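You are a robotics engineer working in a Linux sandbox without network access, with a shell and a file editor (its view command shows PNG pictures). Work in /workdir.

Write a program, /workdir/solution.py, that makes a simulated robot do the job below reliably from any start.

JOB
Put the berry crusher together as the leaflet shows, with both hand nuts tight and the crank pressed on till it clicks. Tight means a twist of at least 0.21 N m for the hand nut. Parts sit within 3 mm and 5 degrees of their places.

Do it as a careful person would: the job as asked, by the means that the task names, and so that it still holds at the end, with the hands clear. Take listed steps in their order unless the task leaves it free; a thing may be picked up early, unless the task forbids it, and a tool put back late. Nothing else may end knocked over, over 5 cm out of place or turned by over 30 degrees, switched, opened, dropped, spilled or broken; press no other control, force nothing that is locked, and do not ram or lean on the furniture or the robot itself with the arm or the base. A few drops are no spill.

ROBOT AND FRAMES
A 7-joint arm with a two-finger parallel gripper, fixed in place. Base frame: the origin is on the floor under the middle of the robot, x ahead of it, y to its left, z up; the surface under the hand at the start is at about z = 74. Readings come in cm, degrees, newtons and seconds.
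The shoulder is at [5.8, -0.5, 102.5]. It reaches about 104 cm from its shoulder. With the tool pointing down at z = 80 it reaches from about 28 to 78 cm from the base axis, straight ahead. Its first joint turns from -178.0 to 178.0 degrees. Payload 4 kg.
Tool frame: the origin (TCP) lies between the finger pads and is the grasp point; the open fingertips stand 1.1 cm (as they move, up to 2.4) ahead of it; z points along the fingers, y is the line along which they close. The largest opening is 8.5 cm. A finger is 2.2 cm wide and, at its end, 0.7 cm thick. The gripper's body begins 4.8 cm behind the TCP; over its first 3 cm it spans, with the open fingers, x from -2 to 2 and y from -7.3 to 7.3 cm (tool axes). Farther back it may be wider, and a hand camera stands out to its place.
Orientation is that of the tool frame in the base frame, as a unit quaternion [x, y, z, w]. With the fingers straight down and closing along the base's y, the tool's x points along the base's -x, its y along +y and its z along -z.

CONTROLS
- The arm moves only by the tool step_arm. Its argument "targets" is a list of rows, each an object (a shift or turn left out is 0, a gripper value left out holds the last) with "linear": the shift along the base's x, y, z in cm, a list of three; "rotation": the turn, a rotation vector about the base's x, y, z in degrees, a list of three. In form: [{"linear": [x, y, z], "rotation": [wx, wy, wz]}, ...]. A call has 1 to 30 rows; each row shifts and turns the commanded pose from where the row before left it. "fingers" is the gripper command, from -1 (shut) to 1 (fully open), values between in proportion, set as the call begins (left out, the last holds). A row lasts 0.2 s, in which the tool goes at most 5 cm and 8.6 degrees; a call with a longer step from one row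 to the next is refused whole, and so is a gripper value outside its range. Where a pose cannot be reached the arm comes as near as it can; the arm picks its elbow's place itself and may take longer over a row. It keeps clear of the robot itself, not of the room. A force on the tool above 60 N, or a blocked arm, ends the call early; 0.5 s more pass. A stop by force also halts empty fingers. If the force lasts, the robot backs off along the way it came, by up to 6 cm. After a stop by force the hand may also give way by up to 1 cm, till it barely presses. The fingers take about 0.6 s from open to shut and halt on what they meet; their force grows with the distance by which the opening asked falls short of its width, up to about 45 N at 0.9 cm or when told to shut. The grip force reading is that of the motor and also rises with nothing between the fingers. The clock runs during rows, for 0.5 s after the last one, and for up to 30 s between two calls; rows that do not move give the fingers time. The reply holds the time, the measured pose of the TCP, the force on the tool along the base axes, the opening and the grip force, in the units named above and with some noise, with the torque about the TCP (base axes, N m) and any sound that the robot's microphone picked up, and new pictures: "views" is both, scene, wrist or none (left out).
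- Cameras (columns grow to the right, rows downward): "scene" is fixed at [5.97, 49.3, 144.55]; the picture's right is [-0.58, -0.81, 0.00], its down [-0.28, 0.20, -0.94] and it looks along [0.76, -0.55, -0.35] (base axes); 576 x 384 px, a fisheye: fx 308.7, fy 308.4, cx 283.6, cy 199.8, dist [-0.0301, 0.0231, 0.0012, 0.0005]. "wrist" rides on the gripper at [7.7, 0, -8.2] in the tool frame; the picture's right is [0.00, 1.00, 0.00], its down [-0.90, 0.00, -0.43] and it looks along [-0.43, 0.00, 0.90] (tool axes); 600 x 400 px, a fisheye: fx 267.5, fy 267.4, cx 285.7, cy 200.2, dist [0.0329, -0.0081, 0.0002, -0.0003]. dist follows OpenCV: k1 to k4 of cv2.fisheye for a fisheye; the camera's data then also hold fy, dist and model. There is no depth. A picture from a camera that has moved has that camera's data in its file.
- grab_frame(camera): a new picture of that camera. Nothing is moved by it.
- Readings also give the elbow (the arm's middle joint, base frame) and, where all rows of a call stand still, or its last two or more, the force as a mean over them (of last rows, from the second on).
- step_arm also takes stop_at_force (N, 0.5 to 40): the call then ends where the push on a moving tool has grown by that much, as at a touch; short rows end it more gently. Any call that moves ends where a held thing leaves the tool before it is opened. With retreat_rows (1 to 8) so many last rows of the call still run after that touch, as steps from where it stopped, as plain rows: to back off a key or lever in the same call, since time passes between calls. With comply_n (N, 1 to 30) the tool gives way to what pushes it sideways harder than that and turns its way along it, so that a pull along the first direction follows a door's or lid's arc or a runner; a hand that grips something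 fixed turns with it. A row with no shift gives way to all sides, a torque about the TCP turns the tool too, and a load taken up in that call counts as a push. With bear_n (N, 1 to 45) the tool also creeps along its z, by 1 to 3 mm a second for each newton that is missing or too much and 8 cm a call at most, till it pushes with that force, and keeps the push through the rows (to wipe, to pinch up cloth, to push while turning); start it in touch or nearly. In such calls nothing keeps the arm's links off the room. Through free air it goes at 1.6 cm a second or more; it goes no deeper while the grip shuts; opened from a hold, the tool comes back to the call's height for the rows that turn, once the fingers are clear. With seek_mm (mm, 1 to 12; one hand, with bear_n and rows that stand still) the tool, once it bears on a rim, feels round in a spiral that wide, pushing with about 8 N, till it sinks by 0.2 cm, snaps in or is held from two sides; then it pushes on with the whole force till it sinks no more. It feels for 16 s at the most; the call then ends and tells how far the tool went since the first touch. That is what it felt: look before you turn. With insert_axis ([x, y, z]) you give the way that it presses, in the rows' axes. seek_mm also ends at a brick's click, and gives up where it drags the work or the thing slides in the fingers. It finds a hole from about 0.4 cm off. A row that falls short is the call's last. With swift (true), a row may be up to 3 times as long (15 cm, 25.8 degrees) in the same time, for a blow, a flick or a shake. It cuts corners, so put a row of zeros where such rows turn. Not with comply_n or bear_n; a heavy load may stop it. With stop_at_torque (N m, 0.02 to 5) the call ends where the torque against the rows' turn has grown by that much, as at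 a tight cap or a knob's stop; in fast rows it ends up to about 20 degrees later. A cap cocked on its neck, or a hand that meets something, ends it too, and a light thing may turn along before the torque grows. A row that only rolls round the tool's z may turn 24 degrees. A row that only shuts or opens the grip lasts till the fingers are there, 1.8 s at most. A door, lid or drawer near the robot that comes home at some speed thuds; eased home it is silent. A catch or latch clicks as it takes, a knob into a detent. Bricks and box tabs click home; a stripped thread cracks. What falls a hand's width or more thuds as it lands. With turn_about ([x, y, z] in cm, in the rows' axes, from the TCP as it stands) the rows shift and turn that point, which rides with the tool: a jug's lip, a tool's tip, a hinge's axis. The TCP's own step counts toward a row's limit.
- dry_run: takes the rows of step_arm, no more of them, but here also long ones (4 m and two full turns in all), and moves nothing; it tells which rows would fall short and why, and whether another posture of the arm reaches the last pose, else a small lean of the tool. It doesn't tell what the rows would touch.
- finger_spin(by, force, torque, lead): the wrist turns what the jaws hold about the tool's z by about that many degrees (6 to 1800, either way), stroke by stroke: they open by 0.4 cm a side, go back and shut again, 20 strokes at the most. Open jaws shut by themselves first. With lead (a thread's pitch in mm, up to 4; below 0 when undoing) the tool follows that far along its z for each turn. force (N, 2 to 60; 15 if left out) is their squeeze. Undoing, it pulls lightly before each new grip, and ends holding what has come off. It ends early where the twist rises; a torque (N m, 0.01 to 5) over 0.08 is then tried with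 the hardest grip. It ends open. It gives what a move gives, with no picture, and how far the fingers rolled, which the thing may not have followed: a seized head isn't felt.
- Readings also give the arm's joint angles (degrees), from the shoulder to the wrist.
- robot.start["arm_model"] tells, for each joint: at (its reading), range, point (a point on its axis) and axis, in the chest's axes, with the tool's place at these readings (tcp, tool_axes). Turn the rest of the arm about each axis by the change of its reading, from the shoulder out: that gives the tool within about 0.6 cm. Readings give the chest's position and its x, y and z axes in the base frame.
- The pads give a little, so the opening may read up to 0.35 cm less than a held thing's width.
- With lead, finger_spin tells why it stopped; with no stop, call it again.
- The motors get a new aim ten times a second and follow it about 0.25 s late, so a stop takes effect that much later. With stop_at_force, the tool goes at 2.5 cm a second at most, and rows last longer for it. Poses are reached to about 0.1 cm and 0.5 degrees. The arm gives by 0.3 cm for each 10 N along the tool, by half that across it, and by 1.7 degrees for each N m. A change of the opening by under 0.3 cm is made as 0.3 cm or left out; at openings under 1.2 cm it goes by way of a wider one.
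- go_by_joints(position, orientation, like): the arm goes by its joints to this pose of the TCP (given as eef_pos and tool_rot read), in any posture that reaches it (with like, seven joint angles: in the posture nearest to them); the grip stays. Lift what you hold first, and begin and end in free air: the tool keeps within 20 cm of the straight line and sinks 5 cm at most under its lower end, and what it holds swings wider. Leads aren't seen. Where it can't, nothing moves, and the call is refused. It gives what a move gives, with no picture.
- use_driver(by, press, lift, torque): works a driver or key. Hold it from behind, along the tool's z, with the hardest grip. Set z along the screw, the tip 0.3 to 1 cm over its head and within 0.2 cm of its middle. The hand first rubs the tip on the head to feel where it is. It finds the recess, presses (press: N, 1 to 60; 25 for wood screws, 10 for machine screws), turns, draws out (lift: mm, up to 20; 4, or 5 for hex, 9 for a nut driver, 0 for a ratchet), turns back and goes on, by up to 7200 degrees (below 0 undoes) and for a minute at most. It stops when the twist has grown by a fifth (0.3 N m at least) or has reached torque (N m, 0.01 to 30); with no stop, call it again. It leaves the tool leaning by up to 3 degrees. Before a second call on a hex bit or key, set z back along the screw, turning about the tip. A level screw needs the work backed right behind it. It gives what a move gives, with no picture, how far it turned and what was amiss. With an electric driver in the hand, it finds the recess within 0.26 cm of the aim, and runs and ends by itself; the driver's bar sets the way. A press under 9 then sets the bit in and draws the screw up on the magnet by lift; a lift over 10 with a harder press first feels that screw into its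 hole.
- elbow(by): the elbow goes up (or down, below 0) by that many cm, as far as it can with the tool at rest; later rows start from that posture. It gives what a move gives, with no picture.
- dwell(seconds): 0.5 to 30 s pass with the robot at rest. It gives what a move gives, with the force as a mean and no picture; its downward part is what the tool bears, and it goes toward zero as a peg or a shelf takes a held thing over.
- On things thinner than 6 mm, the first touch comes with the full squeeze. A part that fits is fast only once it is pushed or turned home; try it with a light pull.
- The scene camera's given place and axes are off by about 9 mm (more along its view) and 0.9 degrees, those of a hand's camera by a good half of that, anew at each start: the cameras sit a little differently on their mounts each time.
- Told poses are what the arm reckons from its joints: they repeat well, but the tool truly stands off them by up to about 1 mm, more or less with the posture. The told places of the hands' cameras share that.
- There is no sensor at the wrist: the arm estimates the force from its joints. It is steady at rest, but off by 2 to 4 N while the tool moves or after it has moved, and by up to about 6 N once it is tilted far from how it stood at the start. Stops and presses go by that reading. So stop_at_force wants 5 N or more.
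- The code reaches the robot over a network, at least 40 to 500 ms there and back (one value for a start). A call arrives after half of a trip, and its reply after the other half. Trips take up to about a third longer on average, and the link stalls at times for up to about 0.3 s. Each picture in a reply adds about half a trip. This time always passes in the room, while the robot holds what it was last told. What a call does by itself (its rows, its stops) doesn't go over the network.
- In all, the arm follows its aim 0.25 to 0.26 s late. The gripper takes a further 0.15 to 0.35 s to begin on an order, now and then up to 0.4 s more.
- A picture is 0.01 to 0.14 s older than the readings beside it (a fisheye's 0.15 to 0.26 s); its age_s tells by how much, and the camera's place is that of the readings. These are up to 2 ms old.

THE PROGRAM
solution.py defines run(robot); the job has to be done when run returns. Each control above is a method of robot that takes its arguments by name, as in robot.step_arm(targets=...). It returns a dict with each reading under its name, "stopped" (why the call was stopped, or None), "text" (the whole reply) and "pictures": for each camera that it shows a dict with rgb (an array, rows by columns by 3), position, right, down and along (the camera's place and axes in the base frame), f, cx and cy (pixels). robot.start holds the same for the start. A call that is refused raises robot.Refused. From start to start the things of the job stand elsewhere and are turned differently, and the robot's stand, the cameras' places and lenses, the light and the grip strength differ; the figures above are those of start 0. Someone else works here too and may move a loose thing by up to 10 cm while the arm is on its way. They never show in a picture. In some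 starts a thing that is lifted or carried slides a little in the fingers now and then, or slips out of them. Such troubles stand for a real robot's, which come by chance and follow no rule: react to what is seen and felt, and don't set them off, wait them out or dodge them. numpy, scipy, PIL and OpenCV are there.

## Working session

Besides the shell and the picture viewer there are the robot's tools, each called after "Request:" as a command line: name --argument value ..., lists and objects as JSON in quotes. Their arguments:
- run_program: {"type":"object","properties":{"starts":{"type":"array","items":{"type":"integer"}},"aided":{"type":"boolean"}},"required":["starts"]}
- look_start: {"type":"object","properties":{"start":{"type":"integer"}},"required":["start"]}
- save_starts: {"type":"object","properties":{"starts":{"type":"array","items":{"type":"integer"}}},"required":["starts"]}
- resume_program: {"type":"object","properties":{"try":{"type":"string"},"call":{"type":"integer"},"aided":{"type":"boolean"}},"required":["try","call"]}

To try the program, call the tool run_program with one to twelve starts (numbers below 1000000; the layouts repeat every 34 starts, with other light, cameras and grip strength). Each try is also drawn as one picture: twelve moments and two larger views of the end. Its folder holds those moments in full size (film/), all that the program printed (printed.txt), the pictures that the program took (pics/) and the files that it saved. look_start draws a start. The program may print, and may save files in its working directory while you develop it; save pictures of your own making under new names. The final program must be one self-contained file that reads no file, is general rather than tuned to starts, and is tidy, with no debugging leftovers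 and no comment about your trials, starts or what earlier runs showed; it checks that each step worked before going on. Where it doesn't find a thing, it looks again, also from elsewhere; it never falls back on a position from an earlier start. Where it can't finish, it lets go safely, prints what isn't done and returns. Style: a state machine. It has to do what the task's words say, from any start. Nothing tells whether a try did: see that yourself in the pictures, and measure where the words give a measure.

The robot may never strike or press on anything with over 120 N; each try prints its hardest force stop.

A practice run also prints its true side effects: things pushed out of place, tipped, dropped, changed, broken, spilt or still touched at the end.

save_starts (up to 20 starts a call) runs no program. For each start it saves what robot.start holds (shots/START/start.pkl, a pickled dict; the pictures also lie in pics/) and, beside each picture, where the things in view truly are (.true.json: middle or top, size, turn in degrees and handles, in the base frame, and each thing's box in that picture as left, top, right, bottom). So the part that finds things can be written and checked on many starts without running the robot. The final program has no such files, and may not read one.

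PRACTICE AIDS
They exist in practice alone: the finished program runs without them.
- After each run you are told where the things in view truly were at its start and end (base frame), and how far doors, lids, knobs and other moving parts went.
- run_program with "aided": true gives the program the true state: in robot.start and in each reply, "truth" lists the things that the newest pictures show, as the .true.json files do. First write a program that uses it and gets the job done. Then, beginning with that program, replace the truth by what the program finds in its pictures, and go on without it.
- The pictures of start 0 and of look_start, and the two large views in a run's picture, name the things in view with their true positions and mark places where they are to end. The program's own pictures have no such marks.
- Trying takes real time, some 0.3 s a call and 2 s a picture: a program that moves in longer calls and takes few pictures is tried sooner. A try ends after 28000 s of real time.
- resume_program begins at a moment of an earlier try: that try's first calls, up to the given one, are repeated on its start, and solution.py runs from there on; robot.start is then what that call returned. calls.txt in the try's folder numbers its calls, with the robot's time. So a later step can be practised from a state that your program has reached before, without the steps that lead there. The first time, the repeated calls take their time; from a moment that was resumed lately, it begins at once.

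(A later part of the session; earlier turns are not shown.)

```bash
cd /workdir; cat src/d_arm.py; cat src/e_scene.py
```

```text
# ----------------------------------------------------------------------- arm

DOWN = np.diag([1.0, -1.0, -1.0])


def pointing_down(position, heading, pitch=0.0):
    """A tool pose with the camera toward heading; pitch swings the fingers away from the camera's side."""
    return pose(position, rot(Z * heading) @ rot(Y * pitch) @ DOWN)


class Kinematics:
    """The arm's joints, to tell beforehand which poses it reaches with its elbow up."""
    STRETCH = 71.8

    def __init__(self, start):
        model = start['arm_model']
        chest = pose(start['chest position'], np.array(start['chest axes'], float).T)
        self.zero, self.limits = np.array(model['at']), np.array(model['range'])
        self.points, self.axes = apply(chest, model['point']), unit(np.array(model['axis']) @ chest[:3, :3].T)
        self.tool = chest @ pose(model['tcp'], Rotation.from_matrix(np.array(model['tool_axes']).T).as_matrix())
        self.shoulder = np.array([*self.points[0, :2], self.points[1, 2]])
        self.hand_length = (self.tool[:3, 3] - self.points[5]) @ self.tool[:3, 2]

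    def forward(self, joints):
        turns = rot(self.axes * (joints - self.zero)[:, None])
        T, points, axes = np.eye(4), [], []
        for point, axis, turn in zip(self.points, self.axes, turns):
            points.append(apply(T, point))
            axes.append(T[:3, :3] @ axis)
            T = T @ pose(point - turn @ point, turn)
        T = T @ self.tool
        axes = np.array(axes)
        return T, np.hstack([np.radians(np.cross(axes, T[:3, 3] - np.array(points))), axes]).T

    def azimuth(self, position):
        return bearing_of(position - self.shoulder)

    def radius(self, position):
        return np.linalg.norm((position - self.shoulder)[:2])

    def stretch(self, T):
        return np.linalg.norm(T[:3, 3] - self.hand_length * T[:3, 2] - self.shoulder)

    def joints(self, T):
        """The joint angles for a pose, or None where one would come near its end."""
        if self.stretch(T) > self.STRETCH + 0.5:
            return None
        azimuth = self.azimuth(T[:3, 3])
        q = np.array([azimuth, 45, 0, 75, 0, 60, self.polar(T)[3]], float)
        free = [0, 1, 3, 4, 5, 6]
        for _ in range(25):
            now, slopes = self.forward(q)
            error = between(now, T)
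            if np.abs(error).max() < 0.05:
                room = np.minimum(q - self.limits[:, 0], self.limits[:, 1] - q)
                return q if (room > [10, 10, 10, 6, 100, 5, 14]).all() and q[5] > 12 else None
            step = np.linalg.lstsq(slopes[:, free], error, rcond=None)[0]
            q[free] += step * min(1.0, 25 / np.abs(step).max())
        return None

    def leaned_to_reach(self, T):
        """The pose, with the fingers swung outward as far as it takes to reach it."""
        axis = rot(Z * self.azimuth(T[:3, 3])) @ -Y
        for lean in np.arange(0, 45, 0.5):
            leaned = pose(T[:3, 3], rot(axis * lean) @ T[:3, :3])
            if self.stretch(leaned) <= self.STRETCH:
                break
        return leaned

    def polar(self, T):
        """A pose as radius, azimuth, height, roll against the outward direction, and swing from straight down."""
        p, azimuth = T[:3, 3], self.azimuth(T[:3, 3])
        swing = np.cross(-Z, T[:3, 2])
        swing = unit(swing) * math.degrees(math.acos(min(1.0, -T[2, 2])))
        heading = yaw_of(rot(-swing) @ T[:3, :3])
        return np.r_[self.radius(p), azimuth, p[2], wrap(heading - azimuth), (rot(-Z * azimuth) @ swing)[:2]]

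    def _pose(self, polar):
        radius, azimuth, z, roll, *swing = polar
        outward = rot(Z * azimuth)
        position = np.r_[(self.shoulder + radius * outward[:, 0])[:2], z]
        return pose(position, outward @ rot([*swing, 0]) @ rot(Z * roll) @ DOWN)

    def route(self, start, goal, height, inner=60.0):
        """Poses that go up to a height, round the shoulder at no more than the inner radius, and down."""
        a, b = self.polar(start), self.polar(goal)
        top_a, top_b = a.copy(), b.copy()
        top_a[2], top_b[2] = max(a[2], height), max(b[2], height)
        in_a, in_b = top_a.copy(), top_b.copy()
        if abs(a[1] - b[1]) > 12 or abs(a[3] - b[3]) > 45:
            in_a[0], in_b[0] = min(a[0], inner), min(b[0], inner)
        corners, poses = [a, top_a, in_a, in_b, top_b, b], []
        for p, q in zip(corners, corners[1:]):
            change = np.abs(q - p)
            count = math.ceil(max(math.hypot(change[0], change[2], math.radians(change[1]) * max(p[0], q[0])) / 3.5,
                                  (change[1] + change[3]) / 7.5, change[4:].max() / 4) - 1e-3)
            poses += [self.leaned_to_reach(self._pose(p + (q - p) * (k + 1) / count)) for k in range(count)]
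        return poses[:-1] + [goal]


class Blocked(Exception):
    """A move through free air met something or fell short."""


class Dropped(Exception):
    """The part has left the fingers."""


class Arm:
    """Moves and readings. The tool's pose is kept in line with the camera's told place."""

    def __init__(self, robot):
        self.robot, self.kinematics = robot, Kinematics(robot.start)
        self.correction, self.heard, self.view, self.held_width = np.zeros(6), '', None, None
        self._note(robot.start, with_picture=False)
        self.rig = Rig(robot.start['pictures']['wrist'], self.tool)
        self.commanded = self.reading

    def _note(self, reply, with_picture=True):
        self.reply, self.width = reply, reply['width']
        self.reading = pose(reply['eef_pos'], Rotation.from_quat(reply['tool_rot']).as_matrix())
        self.force = np.array(reply.get('mean force', reply['wrist_force']), float)
        self.heard += str(reply.get('heard', ''))
        if with_picture and 'wrist' in reply['pictures']:
            self.view = View(self.rig, reply['pictures']['wrist'], self.width)
            self.correction = between(self.reading, self.view.tool)
        return reply

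    @property
    def tool(self):
        return nudged(self.reading, self.correction)

    @property
    def aim(self):
        return nudged(self.commanded, self.correction)

    def call(self, control, **arguments):
        """A control that moves the arm in its own way."""
        reply = self._note(getattr(self.robot, control)(**arguments))
        self.commanded = self.reading
        return reply

    def follow(self, poses, pace=4.5, opening=None, look=False, **options):
        """Go through the poses, by at most pace cm a row. Gives the reason if the robot stopped."""
        rows, last = [], self.aim
        for T in poses:
            change = between(last, T)
            count = max(1, math.ceil(max(np.linalg.norm(change[:3]) / pace, np.linalg.norm(change[3:]) / 8.4) - 1e-6))
            rows += [{'linear': (change[:3] / count).tolist(), 'rotation': (change[3:] / count).tolist()}] * count
            last = T
        rows += [{}] * (2 * look if rows else 1)
        if opening is not None:
            options['fingers'] = float(np.clip(2 * opening / FULL_OPENING - 1, -1, 1))
        goal = nudged(last, -self.correction)
        for k in range(0, len(rows), 30):
            views = 'wrist' if look and k + 30 >= len(rows) else 'none'
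            reply = self._note(self.robot.step_arm(targets=rows[k:k + 30], views=views, **options))
            why = reply['stopped'] or ('out of reach' if 'out of reach' in reply['text'] else None)
            if why:
                goal = self.reading
                break
        self.commanded = goal
        if self.held_width and self.width < 0.5 * self.held_width:
            self.held_width = None
            raise Dropped
        return why

    def move(self, *poses, **options):
        """A move through free air. Gives the picture, if one is asked for."""
        why = self.follow(poses, **options)
        miss = between(self.commanded, self.reading)
        self.commanded = nudged(self.commanded, miss * (0.3 if np.linalg.norm(miss[:3]) < 0.25 else 1))
        distance, angle = apart(self.tool, poses[-1])
        if why:
            self.look()
        if distance > 1.0 or angle > 4:
            raise Blocked(why or 'the arm fell short')
        return self.view

    def feel_in(self, way):
        """Bear on a rim and feel round for the hole."""
        self.call('step_arm', targets=[{}] * 3, bear_n=12, seek_mm=5, insert_axis=way.tolist())

    def look(self, opening=None):
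        self.follow([], opening=opening, look=True)
        return self.view

    def open(self, opening):
        self.held_width = None
        self.follow([], opening=opening)

    def raise_elbow(self):
        if abs(self.reply['joint angles'][2]) > 25:
            self.call('elbow', by=15)


# ------------------------------------------------------- things on the table

FAIR_FIT, GOOD_FIT = 0.5, 0.72

# The directions of a part that can point up when it rests on the table, each with the number of regrasps
# that it takes to get it upright from there.
SIDES = {'bearing': ((Z, 0), (X, 1), (Y, 1), (-Z, 2)), 'keeper': ((Z, 0), (Y, 1), (X, 2), (-Z, 2)),
         'nut': ((Z, 0), ((0.97, 0, 0.24), 1), (-Z, 2)), 'board': ((Z, 0), (Y, 1), (X, 2)), 'crank': ()}

Stance = collections.namedtuple('Stance', 'pose turns')


def lying(model, up):
    """The pose of a model that lies on the table with that direction of its own pointing up."""
    R = Rotation.align_vectors([Z], [up])[0].as_matrix()
    return pose(-R @ model.centre * [1, 1, 0] - Z * (model.vertices @ R[2]).min(), R)


class Thing:
    """A part or holder: its model, the colour and height that give it away, and its pose once found."""

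    def __init__(self, name, model, colour, height, period=360):
        self.name, self.model, self.colour, self.height, self.period = name, model, colour, height, period
        self.pose, self.last_seen, self.fitted = None, None, False
        self.holder, self.home, self.in_holder = None, None, None
        self.sides = [Stance(lying(model, up), turns) for up, turns in SIDES.get(name, [(Z, 0)])]
        self.stances = [Stance(side.pose @ pose(turn=spin), side.turns) for side in self.sides
                        for spin in range(0, 360, period if abs(side.pose[2, 2]) < 0.9 else 360)]

    def held_by(self, holder, T):
        self.holder, self.home, self.in_holder = holder, holder, T
        return self

    @property
    def middle(self):
        return apply(self.pose, self.model.centre)

    @property
    def turns(self):
        """How many regrasps it takes to get it upright."""
        return max(self.stances, key=lambda s: s.pose[2, :3] @ self.pose[2, :3]).turns if self.stances else 0


class Scene:
    """Everything that stands on the table, and the search for it in the pictures."""
    CELL = 0.5

    def __init__(self):
        self.frame = Thing('frame', frame_model(), 'green', 6)
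        self.leaflet = Thing('leaflet', leaflet_model(), 'white', 0)
        cradle = Thing('cradle', cradle_model(), 'wood', 1.5)
        rest = Thing('crank rest', rest_model(), 'red', 8.8)
        stand = Thing('board stand', stand_model(), 'wood', 2.4, 180)
        bearing, board, keeper, nut = bearing_model(), board_model(), keeper_model(), nut_model()
        self.things = [
            self.frame, self.leaflet, Thing('hopper', hopper_model(), 'red', 3.6, 180), cradle, rest, stand,
            Thing('idle roller', roller_model('black', 8.15), 'black', 3, 180).held_by(cradle, pose((-3.8, 0, 3.2))),
            Thing('drive roller', roller_model('steel', 10.15), 'steel', 3).held_by(cradle, pose((3.8, 0, 3.2))),
            Thing('crank', crank_model(), 'red', 1.3).held_by(rest, pose((0, 0, 8.3))),
            *(Thing('board', board, 'white', 0.4, 180).held_by(stand, pose((s * 2.21, 0, 0.8))) for s in SIGNS),
            *(Thing('bearing', bearing, 'brass', 1.8, 180) for _ in range(4)),
            *(Thing('nut', nut, 'black', 2.4, 72) for _ in range(2)),
            *(Thing('keeper', keeper, 'steel', 1.6, 180) for _ in range(2))]
        self.parts = [t for t in self.things if t not in (self.frame, self.leaflet, cradle, rest, stand)]
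        self.cells = self.bare = self.top = self.explained = None
        self.sights = weakref.WeakKeyDictionary()

    def named(self, name):
        return [t for t in self.things if t.name == name]

    def members(self, holder):
        return [t for t in self.things if t.holder is holder]

    def missing(self):
        return [t for t in self.things[2:] if t.pose is None and t.holder is None]

    def loose(self):
        """What stands on the table by itself, and could be moved by someone."""
        return [t for t in self.things[2:] if t.pose is not None and t.holder is None and not t.fitted]

    def others(self, *but, near=None, within=30.0):
        """(model, pose) of all that is found, but for the things named."""
        return [(t.model, t.pose) for t in self.things if t.pose is not None and t not in but
                and (near is None or np.linalg.norm(t.middle - near) < within + t.model.radius)]

    def put(self, thing, T):
        thing.pose = T
        for member in self.members(thing):
            member.pose = None if T is None else T @ member.in_holder

    def whole_model(self, thing):
        """The thing with all that it holds."""
        members = [(m.model, m.in_holder) for m in self.members(thing)]
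        return group_model((thing.model, np.eye(4)), *members) if members else thing.model

    def open_cells(self, view, others):
        """The cells of the table's grid that a view shows."""
        points = self.cells.reshape(-1, 3) + Z
        known = self.sights.setdefault(view, {})
        if not known:
            index = np.flatnonzero(np.linalg.norm(points - view.camera[:3, 3], axis=1) < 60)
            known['all'] = index[view.shows(points[index])]
        index, hidden = known['all'], np.zeros(len(known['all']), bool)
        for model, T in others:
            if T.tobytes() not in known:
                known[T.tobytes()] = model.hides(apply(inv(T), points[index]), apply(inv(T), view.camera[:3, 3]), 0.3)
            hidden |= known[T.tobytes()]
        return index[~hidden]

    def heat(self, views, colour, height, others):
        """A map of the table: how much each spot, at that height, shows the colour in all views of it."""
        points = self.cells.reshape(-1, 3) + height * Z
        total, weight = np.zeros(len(points)), np.full(len(points), 0.05)
        for view in views:
            index = self.open_cells(view, others)
            if len(index):
                nearness = (30 / np.linalg.norm(points[index] - view.camera[:3, 3], axis=1)) ** 3
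                total[index] += nearness * sample(view.colours[colour], view.project(points[index]))
                weight[index] += nearness
        return (total / weight).reshape(self.cells.shape[:2]).astype(np.float32)

    def map_table(self, views):
        """Lay a grid round the frame, and mark where it shows bare table."""
        ticks = [np.arange(-half, half, self.CELL) for half in (45, 70)]
        local = np.stack([*np.meshgrid(*ticks, indexing='ij'), np.zeros((len(ticks[0]), len(ticks[1])))], axis=-1)
        self.cells = apply(self.frame.pose, local)
        self.bare = self.heat(views, 'table', 0, [(self.frame.model, self.frame.pose)])
        clear = cv2.morphologyEx((self.bare > 0.6).astype(np.uint8), cv2.MORPH_OPEN, np.ones((5, 5)))
        _, labels, stats, _ = cv2.connectedComponentsWithStats(clear)
        rows, columns = np.nonzero(labels == 1 + stats[1:, cv2.CC_STAT_AREA].argmax())
        self.top = np.zeros(self.bare.shape, bool)
        self.top[rows.min() + 3:rows.max() - 2, columns.min() + 6:columns.max() - 3] = True

    def on_map(self, image, points):
        local = apply(inv(self.frame.pose), points)[..., :2] - apply(inv(self.frame.pose), self.cells[0, 0])[:2]
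        cell = np.clip(np.rint(local / self.CELL).astype(int), 0, np.array(image.shape) - 1)
        return image[cell[..., 0], cell[..., 1]]

    def covered(self, things, margin=0.0):
        """A map of the table: where these things stand."""
        mask, origin = np.zeros(self.bare.shape, np.uint8), apply(inv(self.frame.pose), self.cells[0, 0])
        for thing in things:
            if thing.pose is not None:
                corners = (apply(inv(self.frame.pose) @ thing.pose, thing.model.vertices) - origin) / self.CELL
                cv2.fillConvexPoly(mask, cv2.convexHull(np.rint(corners[:, 1::-1]).astype(np.int32)), 1)
        return cv2.distanceTransform(1 - mask, cv2.DIST_L2, 5) * self.CELL <= margin

    def room(self, but):
        """A map of the table: how far each spot is from anything else, known or unknown."""
        free = self.explained & ~self.covered(t for t in self.things if t is not but)
        return cv2.distanceTransform(free.astype(np.uint8), cv2.DIST_L2, 5) * self.CELL

    def take_stock(self, views):
        """Find what is still missing, and mark where the table holds nothing else."""
        self.map_table(views)
        self.find_leaflet(views)
        for thing in self.missing():
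            self.find(views, thing)
        self.explained = self.top & ((self.bare > 0.4) | self.covered(self.things, 4))

    def find_leaflet(self, views):
        """Its foot is the one long straight edge with bare table in front and at both ends."""
        along = np.linspace(-19.5, 19.5, 27)
        front = [(x, y, 0) for x in (-0.5, -2) for y in along]
        ends = [(x, s * y, 0) for x in (0.5, 1.5) for y in (22, 23.5) for s in SIGNS]
        sheet = [(x, y, 0) for x in (0.5, 2) for y in along]
        shifts = (level_grid(16, 0.5) + 22 * X) @ self.frame.pose[:3, :3].T
        best = (-np.inf, None)
        for yaw in range(-40, 41, 2):
            T = self.frame.pose @ pose(turn=yaw)
            score = sum(w * self.on_map(self.bare, apply(T, p) + shifts[:, None]).mean(axis=1)
                        for w, p in ((1, front), (0.5, ends), (-1.5, sheet)))
            best = best_of([best, (score.max(), nudged(T, np.r_[shifts[score.argmax()], 0, 0, 0]))])
        if best[0] > 0.5:
            self.leaflet.pose = refine(views, self.leaflet.model, best[1], ON_TABLE, self.others(self.leaflet))
            local = apply(inv(self.leaflet.pose), self.cells)
            self.top &= (local[..., 0] < -1.5) | (np.abs(local[..., 1]) > 23)

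    def spots(self, views, thing, model, others, near=None):
        """The likeliest places of a thing, going by its colour."""
        size = max(3, round(0.9 * min(np.ptp(model.vertices[:, :2], axis=0)) / self.CELL) | 1)
        heat = self.heat(views, thing.colour, thing.height, others) * self.top
        if near is not None:
            heat *= np.linalg.norm((self.cells - near)[..., :2], axis=2) < 15
        heat, found = smeared(heat, size) - smeared(heat, 3 * size), []
        while len(found) < 8 and heat.max() > max(0.03, 0.15 * found[0][1] if found else 0):
            found.append((self.cells[np.unravel_index(heat.argmax(), heat.shape)], heat.max()))
            heat[np.linalg.norm(self.cells - found[-1][0], axis=2) < max(2.5, 0.8 * model.radius)] = 0
        return [spot for spot, _ in found]

    def match(self, views, thing, model, side, spot):
        """The best fit of a thing's model that rests on one of its sides near a spot: (quality from 0 to 1, pose)."""
        others = self.others(thing, *self.members(thing), near=spot, within=15)
        probe = spot + apply(side.pose, model.face_points[::len(model.face_points) // 30 + 1])
        merit = [v.shows(probe, others).mean() ** 2 / np.linalg.norm(v.camera[:3, 3] - spot) for v in views]
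        views = [views[k] for k in np.argsort(merit)[::-1][:3]]
        fine = min(1.0, np.linalg.norm(views[0].camera[:3, 3] - spot) / 30)
        span = np.linalg.norm(np.ptp(apply(side.pose, model.vertices)[:, :2], axis=0)) / 2
        yaws = np.arange(0, thing.period if abs(side.pose[2, 2]) > 0.9 else 360, fine * min(15, math.degrees(0.7 / span)))
        starts = [pose(spot, yaw) @ side.pose for yaw in yaws]
        rough = search(views[:1], model, starts, level_grid(0.8 + 0.3 * span, fine * (0.25 + 0.02 * span)), others)
        best = (0.0, None)
        for _, T in search(views, model, [T for _, T in rough[:8]], level_grid(0.6, fine * 0.2), others)[:3]:
            T = refine(views, model, T, ON_TABLE, others)
            inner = apply(T, model.face_points - 0.12 * model.face_normals)
            if not any(other.contains(apply(inv(at), inner)).mean() > 0.1 for other, at in others):
                best = best_of([best, (quality(views, model, T, others) - 0.02 * side.turns, T)])
        return best

    def find(self, views, thing, near=None, fallen=False):
        """Search the views for one thing; a part that has fallen may lie on any side."""
        model, best = self.whole_model(thing), (FAIR_FIT, None)
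        for spot in self.spots(views, thing, model, self.others(thing, *self.members(thing)), near):
            sides = thing.sides if fallen else thing.sides[:1]
            best = best_of([best, *(self.match(views, thing, model, side, spot) for side in sides)])
            if best[0] > GOOD_FIT:
                break
        self.put(thing, best[1])
        return best[1] is not None

    def settle(self, views, part):
        """Tell from close views which side a part rests on. Gives False if none fits."""
        spot = np.r_[part.middle[:2], self.frame.pose[2, 3]]
        fit, T = best_of(self.match(views, part, part.model, side, spot) for side in part.sides)
        part.pose = T if fit > FAIR_FIT else None
        return part.pose is not None

    def confirm(self, views, thing, enough):
        """Fit a thing anew near its known pose. Gives False if the views don't show it there well enough."""
        others = self.others(thing, near=thing.middle, within=10)
        T = refine(views, thing.model, thing.pose, ON_TABLE, others, reaches=(3, 2, 2))
        options = [(quality(views, thing.model, T, others), T)]
        starts = [nudged(thing.pose, np.r_[np.zeros(5), yaw]) for yaw in range(-9, 10, 3)]
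        for _, T in search(views, thing.model, starts, level_grid(2, 0.1), others)[:3]:
            T = refine(views, thing.model, T, ON_TABLE, others)
            options.append((quality(views, thing.model, T, others) - 0.07, T))
        fit, T = best_of(options)
        if fit > enough:
            thing.pose = T
        return fit > enough

    def seems_gone(self, view, thing):
        """Whether a view shows a thing's place well, and the thing isn't there."""
        others = self.others(thing, near=thing.middle, within=10)
        edges, colour, share = agreement([view], thing.model, thing.pose, others)
        return share > 0.8 and edges < 0.3 and colour < 0.3

    def find_again(self, views, thing, near=None):
        """Follow a thing to where it has been moved, if the views show that."""
        known = thing.pose
        if not self.find(views, thing, near):
            self.put(thing, known)

    def find_at_home(self, views, part, near):
        """Search for a part in its holder."""
        part.holder = part.home
        self.find_again(views, part.home, near)
        if part.pose is None or not self.confirm(views, part, (FAIR_FIT + GOOD_FIT) / 2):
            part.holder = part.pose = None
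        return part.pose is not None

    def forget(self, thing):
        if thing.pose is not None:
            thing.last_seen = thing.middle
        self.put(thing, None)
```

```bash
cd /workdir; cat src/f_plan.py
```

```text
# ------------------------------------------------------------ grasp planning

# across: the part's axis along which the pads close; point: the middle of the pinch; depth: of the fingertips beyond
# it; final: the part can be fitted with this grip; round_: the pinch may be rolled about the part's own axis.
Grip = collections.namedtuple('Grip', 'across point depth width opening final round_', defaults=(False, False))

GRIPS = {
    'bearing': (Grip(X, (0, 0, 2.3), 1.1, 2.0, 3.8, True), Grip(Y, (0, 0, 2.0), 1.0, 3.1, 4.8),
                Grip(Z, (0, 0, 1.71), 1.0, 3.4, 5.0)),
    'board': (Grip(X, (0, 0, 4.5), 1.0, 0.45, 2.2, True), Grip(Z, (0, 0, 2.775), 1.0, 5.55, 7.0)),
    'idle roller': (Grip(X, (0, 0, 0), 0.5, 4.38, 5.8, True, True),),
    'drive roller': (Grip(X, (0, 0, 0), 0.5, 4.38, 5.8, True, True),),
    'keeper': (Grip(X, (0, 0, 1.45), 0.42, 1.8, 3.4, True), Grip(Z, (0, 2.37, 0.95), 1.0, 1.9, 3.4)),
    'nut': (Grip(X, (0.09, 0, 2.0), 0.8, 2.57, 4.2, True), Grip(Y, (0.3, 0, 2.0), 0.8, 2.62, 4.2)),
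    'hopper': (Grip(Y, (0, 0, 5.9), 1.2, 7.6, FULL_OPENING, True),),
    'crank': (Grip(X, (0, -0.1, 0), 0.42, 2.6, 4.2, True, True),)}

# place: the part's pose in the frame's axes; way: the direction in which it goes in;
# entry: how far before its place it can first touch; short: how far before its place the fingers must let go.
Step = collections.namedtuple('Step', 'name place entry short way', defaults=(0.0, -Z))

STEPS = (
    *(Step('bearing', pose((sx * NOTCH_X, sy * WALL_Y, NOTCH_FLOOR), 90), 3.3) for sx, sy in CORNERS),
    *(Step('board', pose((sx * GROOVE_X, 0, GROOVE_FLOOR)), 5.55) for sx in SIGNS),
    Step('idle roller', pose((NOTCH_X, 0, SHAFT_Z)), 3.8, 2.1),
    Step('drive roller', pose((-NOTCH_X, 0, SHAFT_Z)), 3.8, 2.1),
    *(Step('keeper', pose((0, sy * WALL_Y, 10.3), 90), 2.2) for sy in SIGNS),
    *(Step('nut', pose((0, sy * WALL_Y, 12.2)), 1.2) for sy in SIGNS),
    Step('hopper', pose((0, 0, WALL_TOP)), 3.1),
    Step('crank', pose((-NOTCH_X, -9.75, SHAFT_Z)), 1.8, way=Y))

# tool: its pose in the part's axes; aligned: that pose once the pads have squared the part up.
Pinch = collections.namedtuple('Pinch', 'grip tool aligned cost final')

# pick: the tool's pose on the table; in_hand: the part's pose in the tool frame; goal: where the part is to go.
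Plan = collections.namedtuple('Plan', 'thing grip pick in_hand goal final')


def lean_of(tool):
    return 180 - tilt_of(tool)


@functools.lru_cache(maxsize=None)
def pinches(name):
    """All ways to pinch a part."""
    found, spins = [], range(0, 360, 72 if name == 'nut' else 360)
    for grip in GRIPS[name]:
        ahead = -X if grip.across[2] else -Z
        rolls = (0, 10, -10, 20, -20, 30, -30) if grip.round_ else (0, 7, -7, 14, -14) if grip.width < 5 else (0,)
        for side, pitch, roll in itertools.product(SIGNS, range(-180, 180, 6), rolls):
            square = np.array([np.cross(side * grip.across, ahead), side * grip.across, ahead]).T
            tool, aligned = (backed(pose(grip.point, R), R[:, 2], fingertip(grip.width) - grip.depth) for R in (
                square @ rot(X * r) @ rot(-Y * pitch) for r in (roll, roll * (name == 'crank'))))
            askew = 0 if grip.round_ else abs(roll)
            final = grip.final and (grip.round_ or name == 'board' or (not askew and -27 < pitch < 15))
            found += [Pinch(grip, pose(turn=spin) @ tool, pose(turn=spin) @ aligned, 3 * askew + 0.5 * max(0, pitch) * final,
                            final) for spin in spins]
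    return found


def table_gap(tool, width):
    """The height of the hand's lowest point, for a pose given over the table's top."""
    return (hand_points(round(width, 1)) @ tool[2, :3]).min() + tool[2, 3]


class Planner:
    """Chooses grasps that the arm reaches and that keep the hand clear of everything else."""
    RELEASE, TABLE_GAP, MOST_LEAN = 0.8, 0.12, 56

    def __init__(self, kinematics, scene):
        self.kinematics, self.scene = kinematics, scene

    @property
    def table(self):
        return pose(self.scene.frame.pose[2, 3] * Z)

    def clearance(self, tool, width, *but):
        """The gap between the hand and the nearest thing."""
        points, gap = apply(tool, hand_points(round(width, 1))), np.inf
        for model, T in self.scene.others(*but):
            local = apply(inv(T), points)
            local = local[np.linalg.norm(local - model.centre, axis=1) < model.radius + 2.5]
            if len(local):
                gap = min(gap, model.depth(local).min())
        return gap

    def reaches(self, *poses):
        return all(self.kinematics.stretch(T) <= Kinematics.STRETCH for T in poses) \
            and self.kinematics.joints(poses[0]) is not None

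    def can_pick(self, thing, grip, tool, least=0.1):
        """Gives the gap that is left round the hand, or 0 where it is under the least or the arm doesn't reach."""
        near, gap = backed(tool, tool[:3, 2], 6), np.inf
        if max(map(self.kinematics.stretch, (tool, backed(tool, -Z, 4), near))) > Kinematics.STRETCH:
            return 0.0
        for T in (tool, backed(tool, tool[:3, 2], 2.5), near, backed(near, -Z, 3.5), backed(near, -Z, 7)):
            gap = min(gap, self.clearance(T, grip.opening, thing))
            if gap < least:
                return 0.0
        return gap if self.reaches(tool) else 0.0

    def can_visit(self, tool, width):
        return self.reaches(tool) and all(self.clearance(backed(tool, -Z, up), width) > 2 for up in (0, 3, 6, 9))

    def can_fit(self, thing, step, grip, in_hand, goal):
        way = self.scene.frame.pose[:3, :3] @ step.way
        tool = backed(goal @ inv(in_hand), way, step.short)
        if lean_of(tool) > (1 if thing.name == 'nut' else 33):
            return False
        hover = backed(tool, way, step.entry - step.short + 0.6)
        return self.reaches(tool, hover) and all(
            self.clearance(T, min(FULL_OPENING, grip.width + self.RELEASE), thing) > -0.02 for T in (tool, hover))

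    def goals(self, thing, step):
        """The part's place, in each of the ways round that fit."""
        turns = range(0, 360, 18) if thing.name == 'nut' else range(0, 360, thing.period)
        return [self.scene.frame.pose @ step.place @ pose(turn=turn) for turn in turns]

    def twist(self, tool):
        """How far the last joint stands from its middle."""
        return abs(self.kinematics.polar(tool)[3])

    def awkwardness(self, step, tool):
        if step.name == 'crank':
            wanted = self.scene.frame.pose @ pointing_down((0, 0, 0), -90, 12)
            return 1.5 * apart(wanted, pose(turn=tool[:3, :3]))[1]
        return lean_of(tool) + 0.1 * self.twist(tool)

    def off_table(self, pinch, *rests):
        """The pinch, shifted to keep the hand off the table with the part at rest in these poses; or None."""
        for rest, at_pick in zip(rests, (True, False)):
            tool = rest @ (pinch.tool if at_pick else pinch.aligned)
            if lean_of(tool) > self.MOST_LEAN:
                return None
            lift = max(0.0, self.TABLE_GAP - min(table_gap(tool, w) for w in (pinch.grip.width, pinch.grip.opening)))
            if lift > (1.2 if not pinch.final or lean_of(tool) > 33 else 0.2):
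                return None
            shift = pose(lift * rest[2, :3])
            pinch = pinch._replace(tool=shift @ pinch.tool, aligned=shift @ pinch.aligned, cost=pinch.cost + 10 * lift)
        return pinch

    def turning_pinches(self, thing, rest, most_turns):
        """Pinches that take a part from its pose of rest to a stance: (cost, pinch, stance), the best first."""
        found = []
        for pinch in pinches(thing.name):
            if rest[2, :3] @ pinch.tool[:3, 2] > -0.5:
                continue
            for stance in thing.stances:
                level = abs(stance.pose[2, :3] @ pinch.aligned[:3, 1]) < 0.1
                both = level and stance.turns <= most_turns and self.off_table(pinch, rest, stance.pose)
                if both:
                    leans = lean_of(rest @ both.tool), lean_of(stance.pose @ both.aligned)
                    found.append((60 + 150 * stance.turns + both.cost + max(leans), both, stance))
        return sorted(found, key=lambda f: f[0])

    def plan(self, thing, step):
        """The best grasp with which the part can be fitted, or else set down where it is better to take."""
        rest, goals = inv(self.table) @ thing.pose, self.goals(thing, step)
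        options = self.turning_pinches(thing, rest, thing.turns)
        for pinch in pinches(thing.name):
            pinch = pinch.final and rest[2, :3] @ pinch.tool[:3, 2] < -0.5 and self.off_table(pinch, rest)
            for goal in goals if pinch and goals[0][2, :3] @ pinch.aligned[:3, 2] < -0.83 else ():
                cost = pinch.cost + lean_of(rest @ pinch.tool) + self.awkwardness(step, goal @ pinch.aligned)
                options.append((cost, pinch, goal))
        gaps, searches, best = {}, collections.Counter(), (np.inf, None)
        for cost, pinch, goal in sorted(options, key=lambda o: o[0]):
            if cost >= best[0]:
                break
            tool, in_hand, final = thing.pose @ pinch.tool, inv(pinch.aligned), not isinstance(goal, Stance)
            if id(pinch) not in gaps:
                gaps[id(pinch)] = self.can_pick(thing, pinch.grip, tool)
            cost += 40 * max(0.0, 0.7 - gaps[id(pinch)]) + 0.03 * self.twist(tool)
            if not gaps[id(pinch)] or cost >= best[0] or searches[id(goal)] >= 4:
                continue
            if not final:
                searches[id(goal)] += 1
                goal = self.spot_for(thing, pinch.grip, in_hand, goal)
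            if goal is not None and (not final or self.can_fit(thing, step, pinch.grip, in_hand, goal)):
                best = (cost, Plan(thing, pinch.grip, tool, in_hand, goal, final))
        return best

    def spot_for(self, thing, grip, in_hand, stance):
        """A pose on bare table, in easy reach, at which a part can be set down in this stance and taken anew."""
        scene, room = self.scene, self.scene.room(thing)
        onward = [pinch for _, pinch, _ in self.turning_pinches(thing, stance.pose, stance.turns - 1)[:6]]
        half = np.ptp(apply(stance.pose, thing.model.vertices)[:, :2], axis=0) / 2
        radius = np.linalg.norm((scene.cells - self.kinematics.shoulder)[..., :2], axis=2)
        cost = np.linalg.norm(scene.cells - thing.middle, axis=2) - 6 * np.minimum(room, half.max() + 4)
        cost[(room < half.min() + 1.5) | (radius < 36) | (radius > 68)] = np.inf
        second_best = None
        while np.isfinite(cost.min()):
            spot = scene.cells[np.unravel_index(cost.argmin(), cost.shape)]
            goals = [pose(spot, self.kinematics.azimuth(spot) + yaw) @ stance.pose for yaw in range(0, 360, 20)]
            for goal in sorted(goals, key=lambda g: self.strain(g @ inv(in_hand))):
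                if scene.on_map(room, apply(goal, thing.model.vertices)).min() >= 1.5 \
                        and self.can_pick(thing, grip, goal @ inv(in_hand), 0.5):
                    if not onward or any(self.can_pick(thing, p.grip, goal @ p.tool, 0.7) for p in onward):
                        return goal
                    if second_best is None and stance.turns != thing.turns:
                        second_best = goal
            cost[np.linalg.norm(scene.cells - spot, axis=2) < 4] = np.inf
        return second_best

    def strain(self, tool):
        """How far a pose is from the easy ones, with the fingers down or outward and the wrist untwisted."""
        outward = rot(Z * self.kinematics.azimuth(tool[:3, 3])) @ X
        return self.twist(tool) - 300 * (tool[:3, 2] @ outward)

    def resting_place(self, thing, grip, in_hand):
        """Where a part can be set down as it lies in the hand, upright if that can be; or None."""
        for stance in thing.stances:
            tool = stance.pose @ inv(in_hand)
            if lean_of(tool) < self.MOST_LEAN and table_gap(tool, grip.width) > -0.1:
                goal = self.spot_for(thing, grip, in_hand, stance)
                if goal is not None:
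                    return goal
        return None
```

```bash
cd /workdir; cat src/g_task.py
```

```text
# --------------------------------------------------------- the state machine

class GiveUp(Exception):
    """The job can't be finished."""


class Assembly:
    """Each state is a method that gives the next state."""
    TRAVEL, NUT_TORQUE = 22.0, 0.35
    TURNS = (-55, 0, 55)
    CALIBRATION_VIEWS = ((-100, 10), (-40, -15), (15, 8), (100, 10), (60, -20))
    SURVEY_VIEWS = ((6, -14), (4, -38), (-16, -40), (-18, 0), (-16, 30), (4, 34), (6, 12))

    def __init__(self, robot):
        self.arm, self.scene = Arm(robot), Scene()
        self.kinematics, self.rig = self.arm.kinematics, self.arm.rig
        self.planner = Planner(self.kinematics, self.scene)
        self.views = [View(self.rig, robot.start['pictures']['wrist'], self.arm.width)]
        self.to_do = list(STEPS)
        self.plan = self.lost = self.trouble = None
        self.in_hand = self.frame_here = None
        self.felt_home, self.tries = False, collections.Counter()

    def run(self):
        state = self.find_frame
        while state:
            try:
                state = state()
            except Dropped:
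                state = self.dropped
            except (Blocked, self.arm.robot.Refused):
                state = self.back_off
            except GiveUp as why:
                state = self.finish if self.trouble or not self.arm.held_width else self.set_aside
                self.trouble = self.trouble or str(why)

    # ---- helpers

    @property
    def step(self):
        return self.to_do[0]

    @property
    def thing(self):
        return self.plan.thing

    @property
    def table_z(self):
        return self.rig.table_z

    def count(self, what, limit):
        """Count an attempt at something within the present step."""
        self.tries[len(self.to_do), what] += 1
        if self.tries[len(self.to_do), what] > limit:
            raise GiveUp(f'{what} did not work in {limit} tries')
        return self.tries[len(self.to_do), what]

    def strictness(self, at_first):
        """How good a fit is asked for: less, when new searches keep ending in the same doubt."""
        return max(at_first - 0.06 * max(0, self.tries[len(self.to_do), 'keeping a part in sight'] - 1), at_first - 0.2)

    def is_entered(self, thing):
        """Whether a part stands in the mouth of the present step's place, or deeper."""
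        place = self.scene.frame.pose @ self.step.place
        return thing.pose is not None and apart(thing.pose, place)[0] < self.step.entry + 1

    def travel(self, T, height=None, **options):
        """Go to a pose over the top of everything, and take a picture there."""
        fitted_top = max([apply(t.pose, t.model.vertices)[:, 2].max() for t in self.scene.things if t.fitted] + [0])
        height = max(self.table_z + self.TRAVEL, fitted_top + 8.5) if height is None else height
        self.arm.raise_elbow()
        return self.arm.move(*self.kinematics.route(self.arm.aim, T, height), look=True, **options)

    def aimed_at(self, point, heading, pitch, distance):
        """The tool's pose at which the camera looks at a point from that far."""
        turned = pointing_down((0, 0, 0), heading, pitch)
        camera = turned @ self.rig.camera
        return self.kinematics.leaned_to_reach(pose(point - camera[:3, 2] * distance - camera[:3, 3], turned[:3, :3]))

    def look_over(self, point, heading, height=31.0):
        """A picture from high above a point, or from as near to that as the arm comes."""
        radius = np.clip(self.kinematics.radius(point), 34, 62)
        position = self.kinematics.shoulder + rot(Z * self.kinematics.azimuth(point)) @ X * radius
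        T = pointing_down([*position[:2], self.table_z + height], heading, -14)
        return self.travel(self.kinematics.leaned_to_reach(T))

    def green_spot(self, view):
        patches = [p for p, _ in colour_patches(view, 'green', self.table_z + 6, 20)
                   if 25 < self.kinematics.radius(p) < 85]
        if not patches:
            return None
        points = view.on_level(np.argwhere(view.colours['green'] > 0.5)[:, ::-1], self.table_z + 6)
        points = points[np.linalg.norm(points - patches[0], axis=1) < 22]
        return np.r_[np.percentile(points, [3, 97], axis=0).mean(axis=0)[:2], self.table_z]

    # ---- getting to know the table

    def find_frame(self):
        attempt = self.count('finding the frame', 7)
        spot = self.green_spot(self.views[-1])
        if spot is None:
            spot = self.kinematics.shoulder + rot(Z * 40 * (attempt // 2) * (-1) ** attempt) @ X * 52
        azimuth = self.kinematics.azimuth(spot)
        position = self.kinematics.shoulder + rot(Z * azimuth) @ X * np.clip(self.kinematics.radius(spot) - 6, 38, 52)
        T = pointing_down([*position[:2], self.table_z + 32], azimuth, -12)
        self.arm.call('go_by_joints', position=T[:3, 3].tolist(), like=self.kinematics.joints(T).tolist(),
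                      orientation=Rotation.from_matrix(T[:3, :3]).as_quat().tolist())
        view = self.arm.look()
        self.views.append(view)
        spot = self.green_spot(view)
        if spot is None:
            return self.find_frame
        self.rig.table_colour = view.table
        find_pads(self.views)
        frame = self.scene.frame
        starts = [pose(spot, azimuth + yaw) for yaw in range(-60, 61, 3)]
        T = search([view], frame.model, starts, level_grid(4, 0.4))[0][1]
        T = refine([view], frame.model, T, (2, 2, 1, 0.1, 0.1, 10), reaches=(6, 5, 4, 3, 2))
        if agreement([view], frame.model, T)[0] < 0.65:
            return self.find_frame
        frame.pose, self.views = T, [view]
        return self.calibrate_camera

    def calibrate_camera(self):
        frame = self.scene.frame
        for heading, pitch in self.CALIBRATION_VIEWS:
            T = self.aimed_at(apply(frame.pose, (0, 0, 11.5)), yaw_of(frame.pose) + heading, pitch, 22.5)
            self.views.append(self.travel(T, height=0))
        frame.pose = calibrate(self.views, frame.model, frame.pose)
        self.rig.table_z = frame.pose[2, 3]
        return self.survey if agreement(self.views, frame.model, frame.pose)[0] > 0.65 else self.find_frame

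    def sweep(self, turn):
        """Pictures of the whole table."""
        frame = self.scene.frame.pose
        return [self.look_over(apply(frame, (x, y, 0)), yaw_of(frame) + turn) for x, y in self.SURVEY_VIEWS]

    def survey(self):
        """Find everything on the table; while something is missing, look again with the hand turned."""
        scene, attempt = self.scene, self.count('surveying the table', 6)
        self.views += self.sweep(self.TURNS[attempt % 3])
        scene.take_stock(self.views)
        return self.survey if scene.missing() and attempt < 3 else self.choose

    def look_for(self):
        """Search for a lost thing round where it was last seen, then all over the table."""
        thing, scene = self.lost, self.scene
        attempt = self.count(f'finding the {thing.name}', 9)
        near, turn = thing.last_seen if attempt % 4 else None, self.TURNS[attempt % 3]
        if near is None:
            views = self.sweep(turn)
        else:
            views = [self.look_over(near, self.kinematics.azimuth(near) + turn + side, self.TRAVEL + 3)
                     for side in (-60, 60)]
        if thing.home and scene.find_at_home(views, thing, near):
            return self.choose
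        if not scene.find(views, thing, near, fallen=True):
            return self.look_for
        return self.examine if len(thing.sides) > 1 else self.choose

    def examine(self):
        """Look at a found part from near and from several sides, to tell which way up it lies."""
        thing, views = self.lost, []
        for turn in (-100, 0, 100):
            poses = (self.aimed_at(thing.middle, self.kinematics.azimuth(thing.middle) + turn, 8, distance)
                     for distance in (17, 19, 22, 26, 30))
            T = next((T for T in poses if self.planner.can_visit(T, self.arm.width)), None)
            if T is not None:
                views.append(self.travel(T))
        return self.choose if not views or self.scene.settle(views, thing) else self.look_for

    # ---- taking a part

    def choose(self):
        if self.trouble or not self.to_do:
            return self.finish
        self.count(f'fitting the {self.step.name}', 12)
        loose = [t for t in self.scene.named(self.step.name) if not t.fitted]
        loose = [t for t in loose if self.is_entered(t)] or loose
        plans = [self.planner.plan(t, self.step) for t in loose if t.pose is not None]
        self.plan = min(plans, key=lambda p: p[0], default=(0, None))[1]
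        if self.plan:
            return self.inspect
        self.count(f'finding a grasp of the {self.step.name}', 3)
        return self.lose(min(loose, key=lambda t: t.pose is not None))

    def lose(self, thing):
        self.count('keeping a part in sight', 9)
        self.scene.forget(thing)
        self.lost = thing
        return self.look_for

    def inspect(self):
        """Look at the part from above and from near, since it or a neighbour may have been moved."""
        arm, scene, thing, views = self.arm, self.scene, self.thing, []
        for from_above in (True, False):
            pick, before = self.plan.pick, thing.pose
            near = backed(pick, pick[:3, 2], 6)
            if from_above:
                above = pose([*near[:2, 3], max(near[2, 3], self.table_z + self.TRAVEL)], near[:3, :3])
                view = self.travel(self.kinematics.leaned_to_reach(above), opening=self.plan.grip.opening)
                moved = [t for t in scene.loose() if t is not thing and scene.seems_gone(view, t)
                         and np.linalg.norm(t.middle - thing.middle) < t.model.radius + 18]
                for other in moved:
                    scene.find_again([view], other, other.middle)
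                if moved and not self.planner.can_pick(thing, self.plan.grip, pick):
                    return self.choose
            else:
                view = arm.move(near, look=True)
            if not scene.confirm([view], thing, self.strictness(0.68)) \
                    and (not from_above or scene.seems_gone(view, thing)):
                return self.lose(thing)
            self.plan = self.plan._replace(pick=thing.pose @ inv(before) @ pick)
        return self.grasp

    def grasp(self):
        arm, plan, thing = self.arm, self.plan, self.thing
        arm.move(backed(plan.pick, plan.pick[:3, 2], 3.5), pace=1.0)
        arm.follow([plan.pick], pace=0.5, stop_at_force=10)
        if apart(arm.tool, plan.pick)[0] > 0.3:
            return self.withdraw
        view = arm.look(opening=0)
        if not -0.45 < arm.width - plan.grip.width < (0.25 if plan.final else 0.7):
            return self.withdraw
        T = view.tool @ plan.in_hand
        T[2, 3] = thing.pose[2, 3]
        others = self.scene.others(thing)
        T = refine([view], thing.model, T, (0.15, 0.15, 0.005, 0.15, 0.15, 0.3), others)
        if plan.final and agreement([view], thing.model, T, others)[0] < self.strictness(0.6):
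            return self.withdraw
        self.in_hand, arm.held_width, thing.holder = inv(view.tool) @ T, arm.width, None
        if plan.final and self.is_entered(thing):
            return self.insert
        arm.move(backed(arm.aim, -Z, 3.5), pace=1.0)
        return self.carry

    def withdraw(self):
        """The grasp went wrong: leave the part and look for it anew."""
        self.arm.open(self.plan.grip.opening)
        self.arm.move(backed(self.arm.tool, self.arm.tool[:3, 2], 6), pace=1.3)
        return self.lose(self.thing)

    def measure_hold(self, view):
        """Follow a slide of the part: between the pads it most likely sinks, but may shift and turn in their plane."""
        model, held, across = self.thing.model, view.tool @ self.in_hand, view.tool[:3, 1]
        down = unit(across * across[2] - Z)
        axes = np.array([np.cross(across, down), across, down]).T

        def fit(T, spread, doubt):
            T = refine([view], model, T, spread, axes=axes)
            return agreement([view], model, T)[0] - doubt, T

        sinking, sliding = (0.01, 0.01, 0.3, 0.1, 0.1, 0.1), (0.3, 0.02, 0.3, 0.2, 5, 0.2)
        options = [(agreement([view], model, held)[0], held), fit(held, sliding, 0.18)]
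        options += [fit(backed(held, down, -sunk), sinking, 0.08) for sunk in (0, 0.3, 0.6, 0.9)]
        if best_of(options)[0] < 0.62:
            starts = [view.tool @ pose(turn=rot(Y * angle)) @ self.in_hand for angle in range(-45, 46, 3)]
            shifts = level_grid(2.0, 0.1)[:, [0, 2, 1]] @ axes.T
            options += [fit(T, sliding, 0.25) for _, T in search([view], model, starts, shifts)[:4]]
        self.in_hand = inv(view.tool) @ best_of(options)[1]

    def dropped(self):
        self.thing.pose = self.arm.tool @ self.in_hand
        if self.plan.final and self.is_entered(self.thing):
            return self.release
        self.arm.open(FULL_OPENING / 2)
        return self.finish if self.trouble else self.lose(self.thing)

    def back_off(self):
        """A move went wrong: rise, and take up the step anew."""
        self.count('moving freely', 4)
        self.arm.follow([backed(self.arm.tool, -Z, 4)], pace=1.0, stop_at_force=25)
        if self.arm.held_width:
            return self.carry
        return self.find_frame if self.scene.cells is None else self.choose

    # ---- fitting it

    @property
    def way(self):
        return self.scene.frame.pose[:3, :3] @ self.step.way if self.plan.final else -Z

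    def tool_at(self, distance):
        """The tool's pose at which the part is that far before its place."""
        goal = self.frame_here @ inv(self.scene.frame.pose) @ self.plan.goal
        return backed(goal @ inv(self.in_hand), self.way, distance)

    def left_to_go(self):
        return (self.tool_at(0) - self.arm.tool)[:3, 3] @ self.way

    def tool_at_mouth(self):
        return self.tool_at(self.step.entry + 0.45 if self.plan.final else 1.2)

    def tool_hovering(self):
        return backed(self.tool_at_mouth(), -Z, 1.3 if self.way[2] < -0.5 else 3.0)

    def carry(self):
        self.frame_here = self.scene.frame.pose
        self.travel(self.tool_hovering())
        return self.align

    def align(self):
        """Measure the part in the hand and the frame under it, and bring the part to the mouth of its place."""
        frame, view, before = self.scene.frame, self.arm.view, self.in_hand
        self.measure_hold(view)
        slid = apart(before, self.in_hand)
        if slid[1] > 4 and not self.plan.final:
            return self.set_aside
        if not self.plan.final:
            self.arm.move(self.tool_at_mouth(), pace=0.6)
            return self.set_down
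        if (slid > (0.2, 2)).any() \
                and not self.planner.can_fit(self.thing, self.step, self.plan.grip, self.in_hand, self.plan.goal):
            return self.set_aside
        if (slid > (0.5, 4)).any():
            self.count('holding the part still', 8)
            self.arm.move(self.tool_hovering(), pace=0.6, look=True)
            return self.align
        others = [(t.model, t.pose) for t in self.scene.things if t.fitted]
        self.frame_here = refine([view], frame.model, frame.pose, (0.1, 0.1, 0.03, 0.001, 0.001, 0.2),
                                 others + [(self.thing.model, view.tool @ self.in_hand)])
        self.arm.move(self.tool_at_mouth(), pace=0.6)
        return self.insert

    def insert(self):
        """Push the part in: a nut as far as its thread, the crank as far as its catch."""
        arm, step = self.arm, self.step
        goal, enough, slack, force = {'nut': (0.3, 0.95, 0, 6), 'crank': (0.5, 1.2, 0, 16)}.get(
            step.name, (step.short or -0.35, step.short + 0.2, 0.4, 16))
        for attempt, pace in enumerate((0.3 if slack else 0.15, 0.12, 0.15)):
            if attempt == 2:
                arm.feel_in(self.way)
            arm.follow([backed(arm.aim, self.way, goal - self.left_to_go()) if attempt == 2 else self.tool_at(goal)],
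                       pace=pace, stop_at_force=force)
            if self.left_to_go() < enough + slack * (attempt > 0):
                return {'nut': self.tighten, 'crank': self.press}.get(step.name, self.release)
        return self.unjam

    def unjam(self):
        """Draw the part back to measure anew; every other time, grasp it anew too."""
        out = backed(self.arm.tool, self.way, self.step.entry + 0.45 - self.left_to_go())
        self.arm.move(out, self.tool_hovering(), pace=0.6, look=True)
        return self.align if self.count(f'getting the {self.step.name} in', 6) % 2 else self.set_aside

    def set_aside(self):
        """Carry the part to a free spot; one from a holder goes back there if it still lies well in the hand."""
        thing, plan = self.thing, self.plan
        self.count(f'setting the {thing.name} down', 8)
        back = thing.home and plan.final and apart(plan.in_hand, self.in_hand)[1] < 10
        spot = None if back else self.planner.resting_place(thing, plan.grip, self.in_hand)
        self.plan = plan._replace(goal=thing.pose if spot is None else spot, final=False)
        return self.carry

    def set_down(self):
        self.arm.follow([self.tool_at(-0.3)], pace=0.2, stop_at_force=7)
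        return self.release

    def tighten(self):
        """Spin the nut down its stud until the twist has risen."""
        arm = self.arm
        self.count('tightening the nut', 9)
        arm.held_width = None
        reply = arm.call('finger_spin', by=720, force=15, torque=self.NUT_TORQUE, lead=1.25)
        if arm.width < self.plan.grip.width:
            return self.release
        if 'torque asked' in (reply['stopped'] or ''):
            self.felt_home = self.left_to_go() < 0.55
            return self.release if self.felt_home else self.unscrew
        stud = (self.frame_here @ self.step.place)[:2, 3]
        arm.move(pose([*stud, max(arm.tool[2, 3], self.tool_at(0)[2, 3])], arm.aim[:3, :3]), pace=0.2)
        return self.tighten

    def unscrew(self):
        """The nut has bound before its seat: take it off again."""
        self.arm.call('finger_spin', by=-1800, force=30, lead=-1.25)
        self.arm.held_width = self.plan.grip.width
        self.arm.look(opening=0)
        return self.unjam

    def press(self):
        """Press the crank on until it clicks."""
        arm = self.arm
        arm.heard, start = '', backed(arm.aim, self.way, -self.left_to_go())
        for overshoot in (1.2, 2.2, 3.2):
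            arm.follow([backed(start, self.way, -overshoot)], pace=0.15, stop_at_force=40)
            self.felt_home = 'snap' in arm.heard or 'click' in arm.heard
            if self.felt_home:
                arm.move(arm.tool, pace=0.4)
                return self.release
        return self.unjam

    def release(self):
        arm = self.arm
        self.thing.pose = self.plan.goal
        arm.open(min(FULL_OPENING, max(arm.width, self.plan.grip.width + Planner.RELEASE)))
        arm.move(backed(arm.tool, arm.tool[:3, 2], 5), pace=1.3, look=True)
        return self.verify if self.plan.final else self.choose

    def seat_fits(self, view):
        """The part as fitted in its place, and at the likeliest spot short of it: two (quality, pose) pairs."""
        thing, fits = self.thing, []
        others = self.scene.others(thing, near=thing.middle, within=5)
        turns = range(-36, 36, 9) if thing.name == 'nut' else [0]
        for proud in np.r_[0, np.arange(0.6, self.step.entry + 0.5, 0.3)]:
            starts = [backed(self.plan.goal @ pose(turn=turn), self.way, proud) for turn in turns]
            T = search([view], thing.model, starts, level_grid(0.1, 0.05), others)[0][1]
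            T = refine([view], thing.model, T, (0.05, 0.05, 0.02, 0.5, 0.5, 2), others)
            fits.append((quality([view], thing.model, T, others), T))
        return fits[0], best_of(fits[1:])

    def verify(self):
        """See that the part sits in its place. If it stands proud it is pushed again, if it is gone it is sought."""
        thing, view = self.thing, self.arm.view
        felt_right, self.felt_home = self.felt_home or thing.name not in ('nut', 'crank'), False
        for turn in (None, -50, 50):
            if turn:
                view = self.look_over(thing.middle, self.kinematics.azimuth(thing.middle) + turn, self.TRAVEL + 3)
            seated, proud = self.seat_fits(view)
            if felt_right and (seated[0] > max(0.55, proud[0] - 0.08) or thing.name == 'crank'):
                thing.fitted = True
                self.to_do.pop(0)
                return self.choose
        fit, thing.pose = best_of([seated, proud])
        if fit < FAIR_FIT:
            return self.lose(thing)
        self.count(f'pushing the {thing.name} home', 3)
        self.plan = self.plan._replace(pick=thing.pose @ inv(self.plan.in_hand))
        return self.inspect

    def finish(self):
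        with contextlib.suppress(Blocked, Dropped, self.arm.robot.Refused):
            self.arm.open(max(self.arm.width, min(FULL_OPENING, self.arm.width + 1)))
            clear = self.arm.tool
            clear[2, 3] = max(clear[2, 3], self.table_z + 32)
            self.arm.move(*self.kinematics.route(self.arm.aim, self.kinematics.leaned_to_reach(clear), 0))
        if self.to_do:
            print(f'Stopped: {self.trouble}. Not fitted:', ', '.join(step.name for step in self.to_do))
        else:
            print('The berry crusher is put together.')


def run(robot):
    Assembly(robot).run()
```

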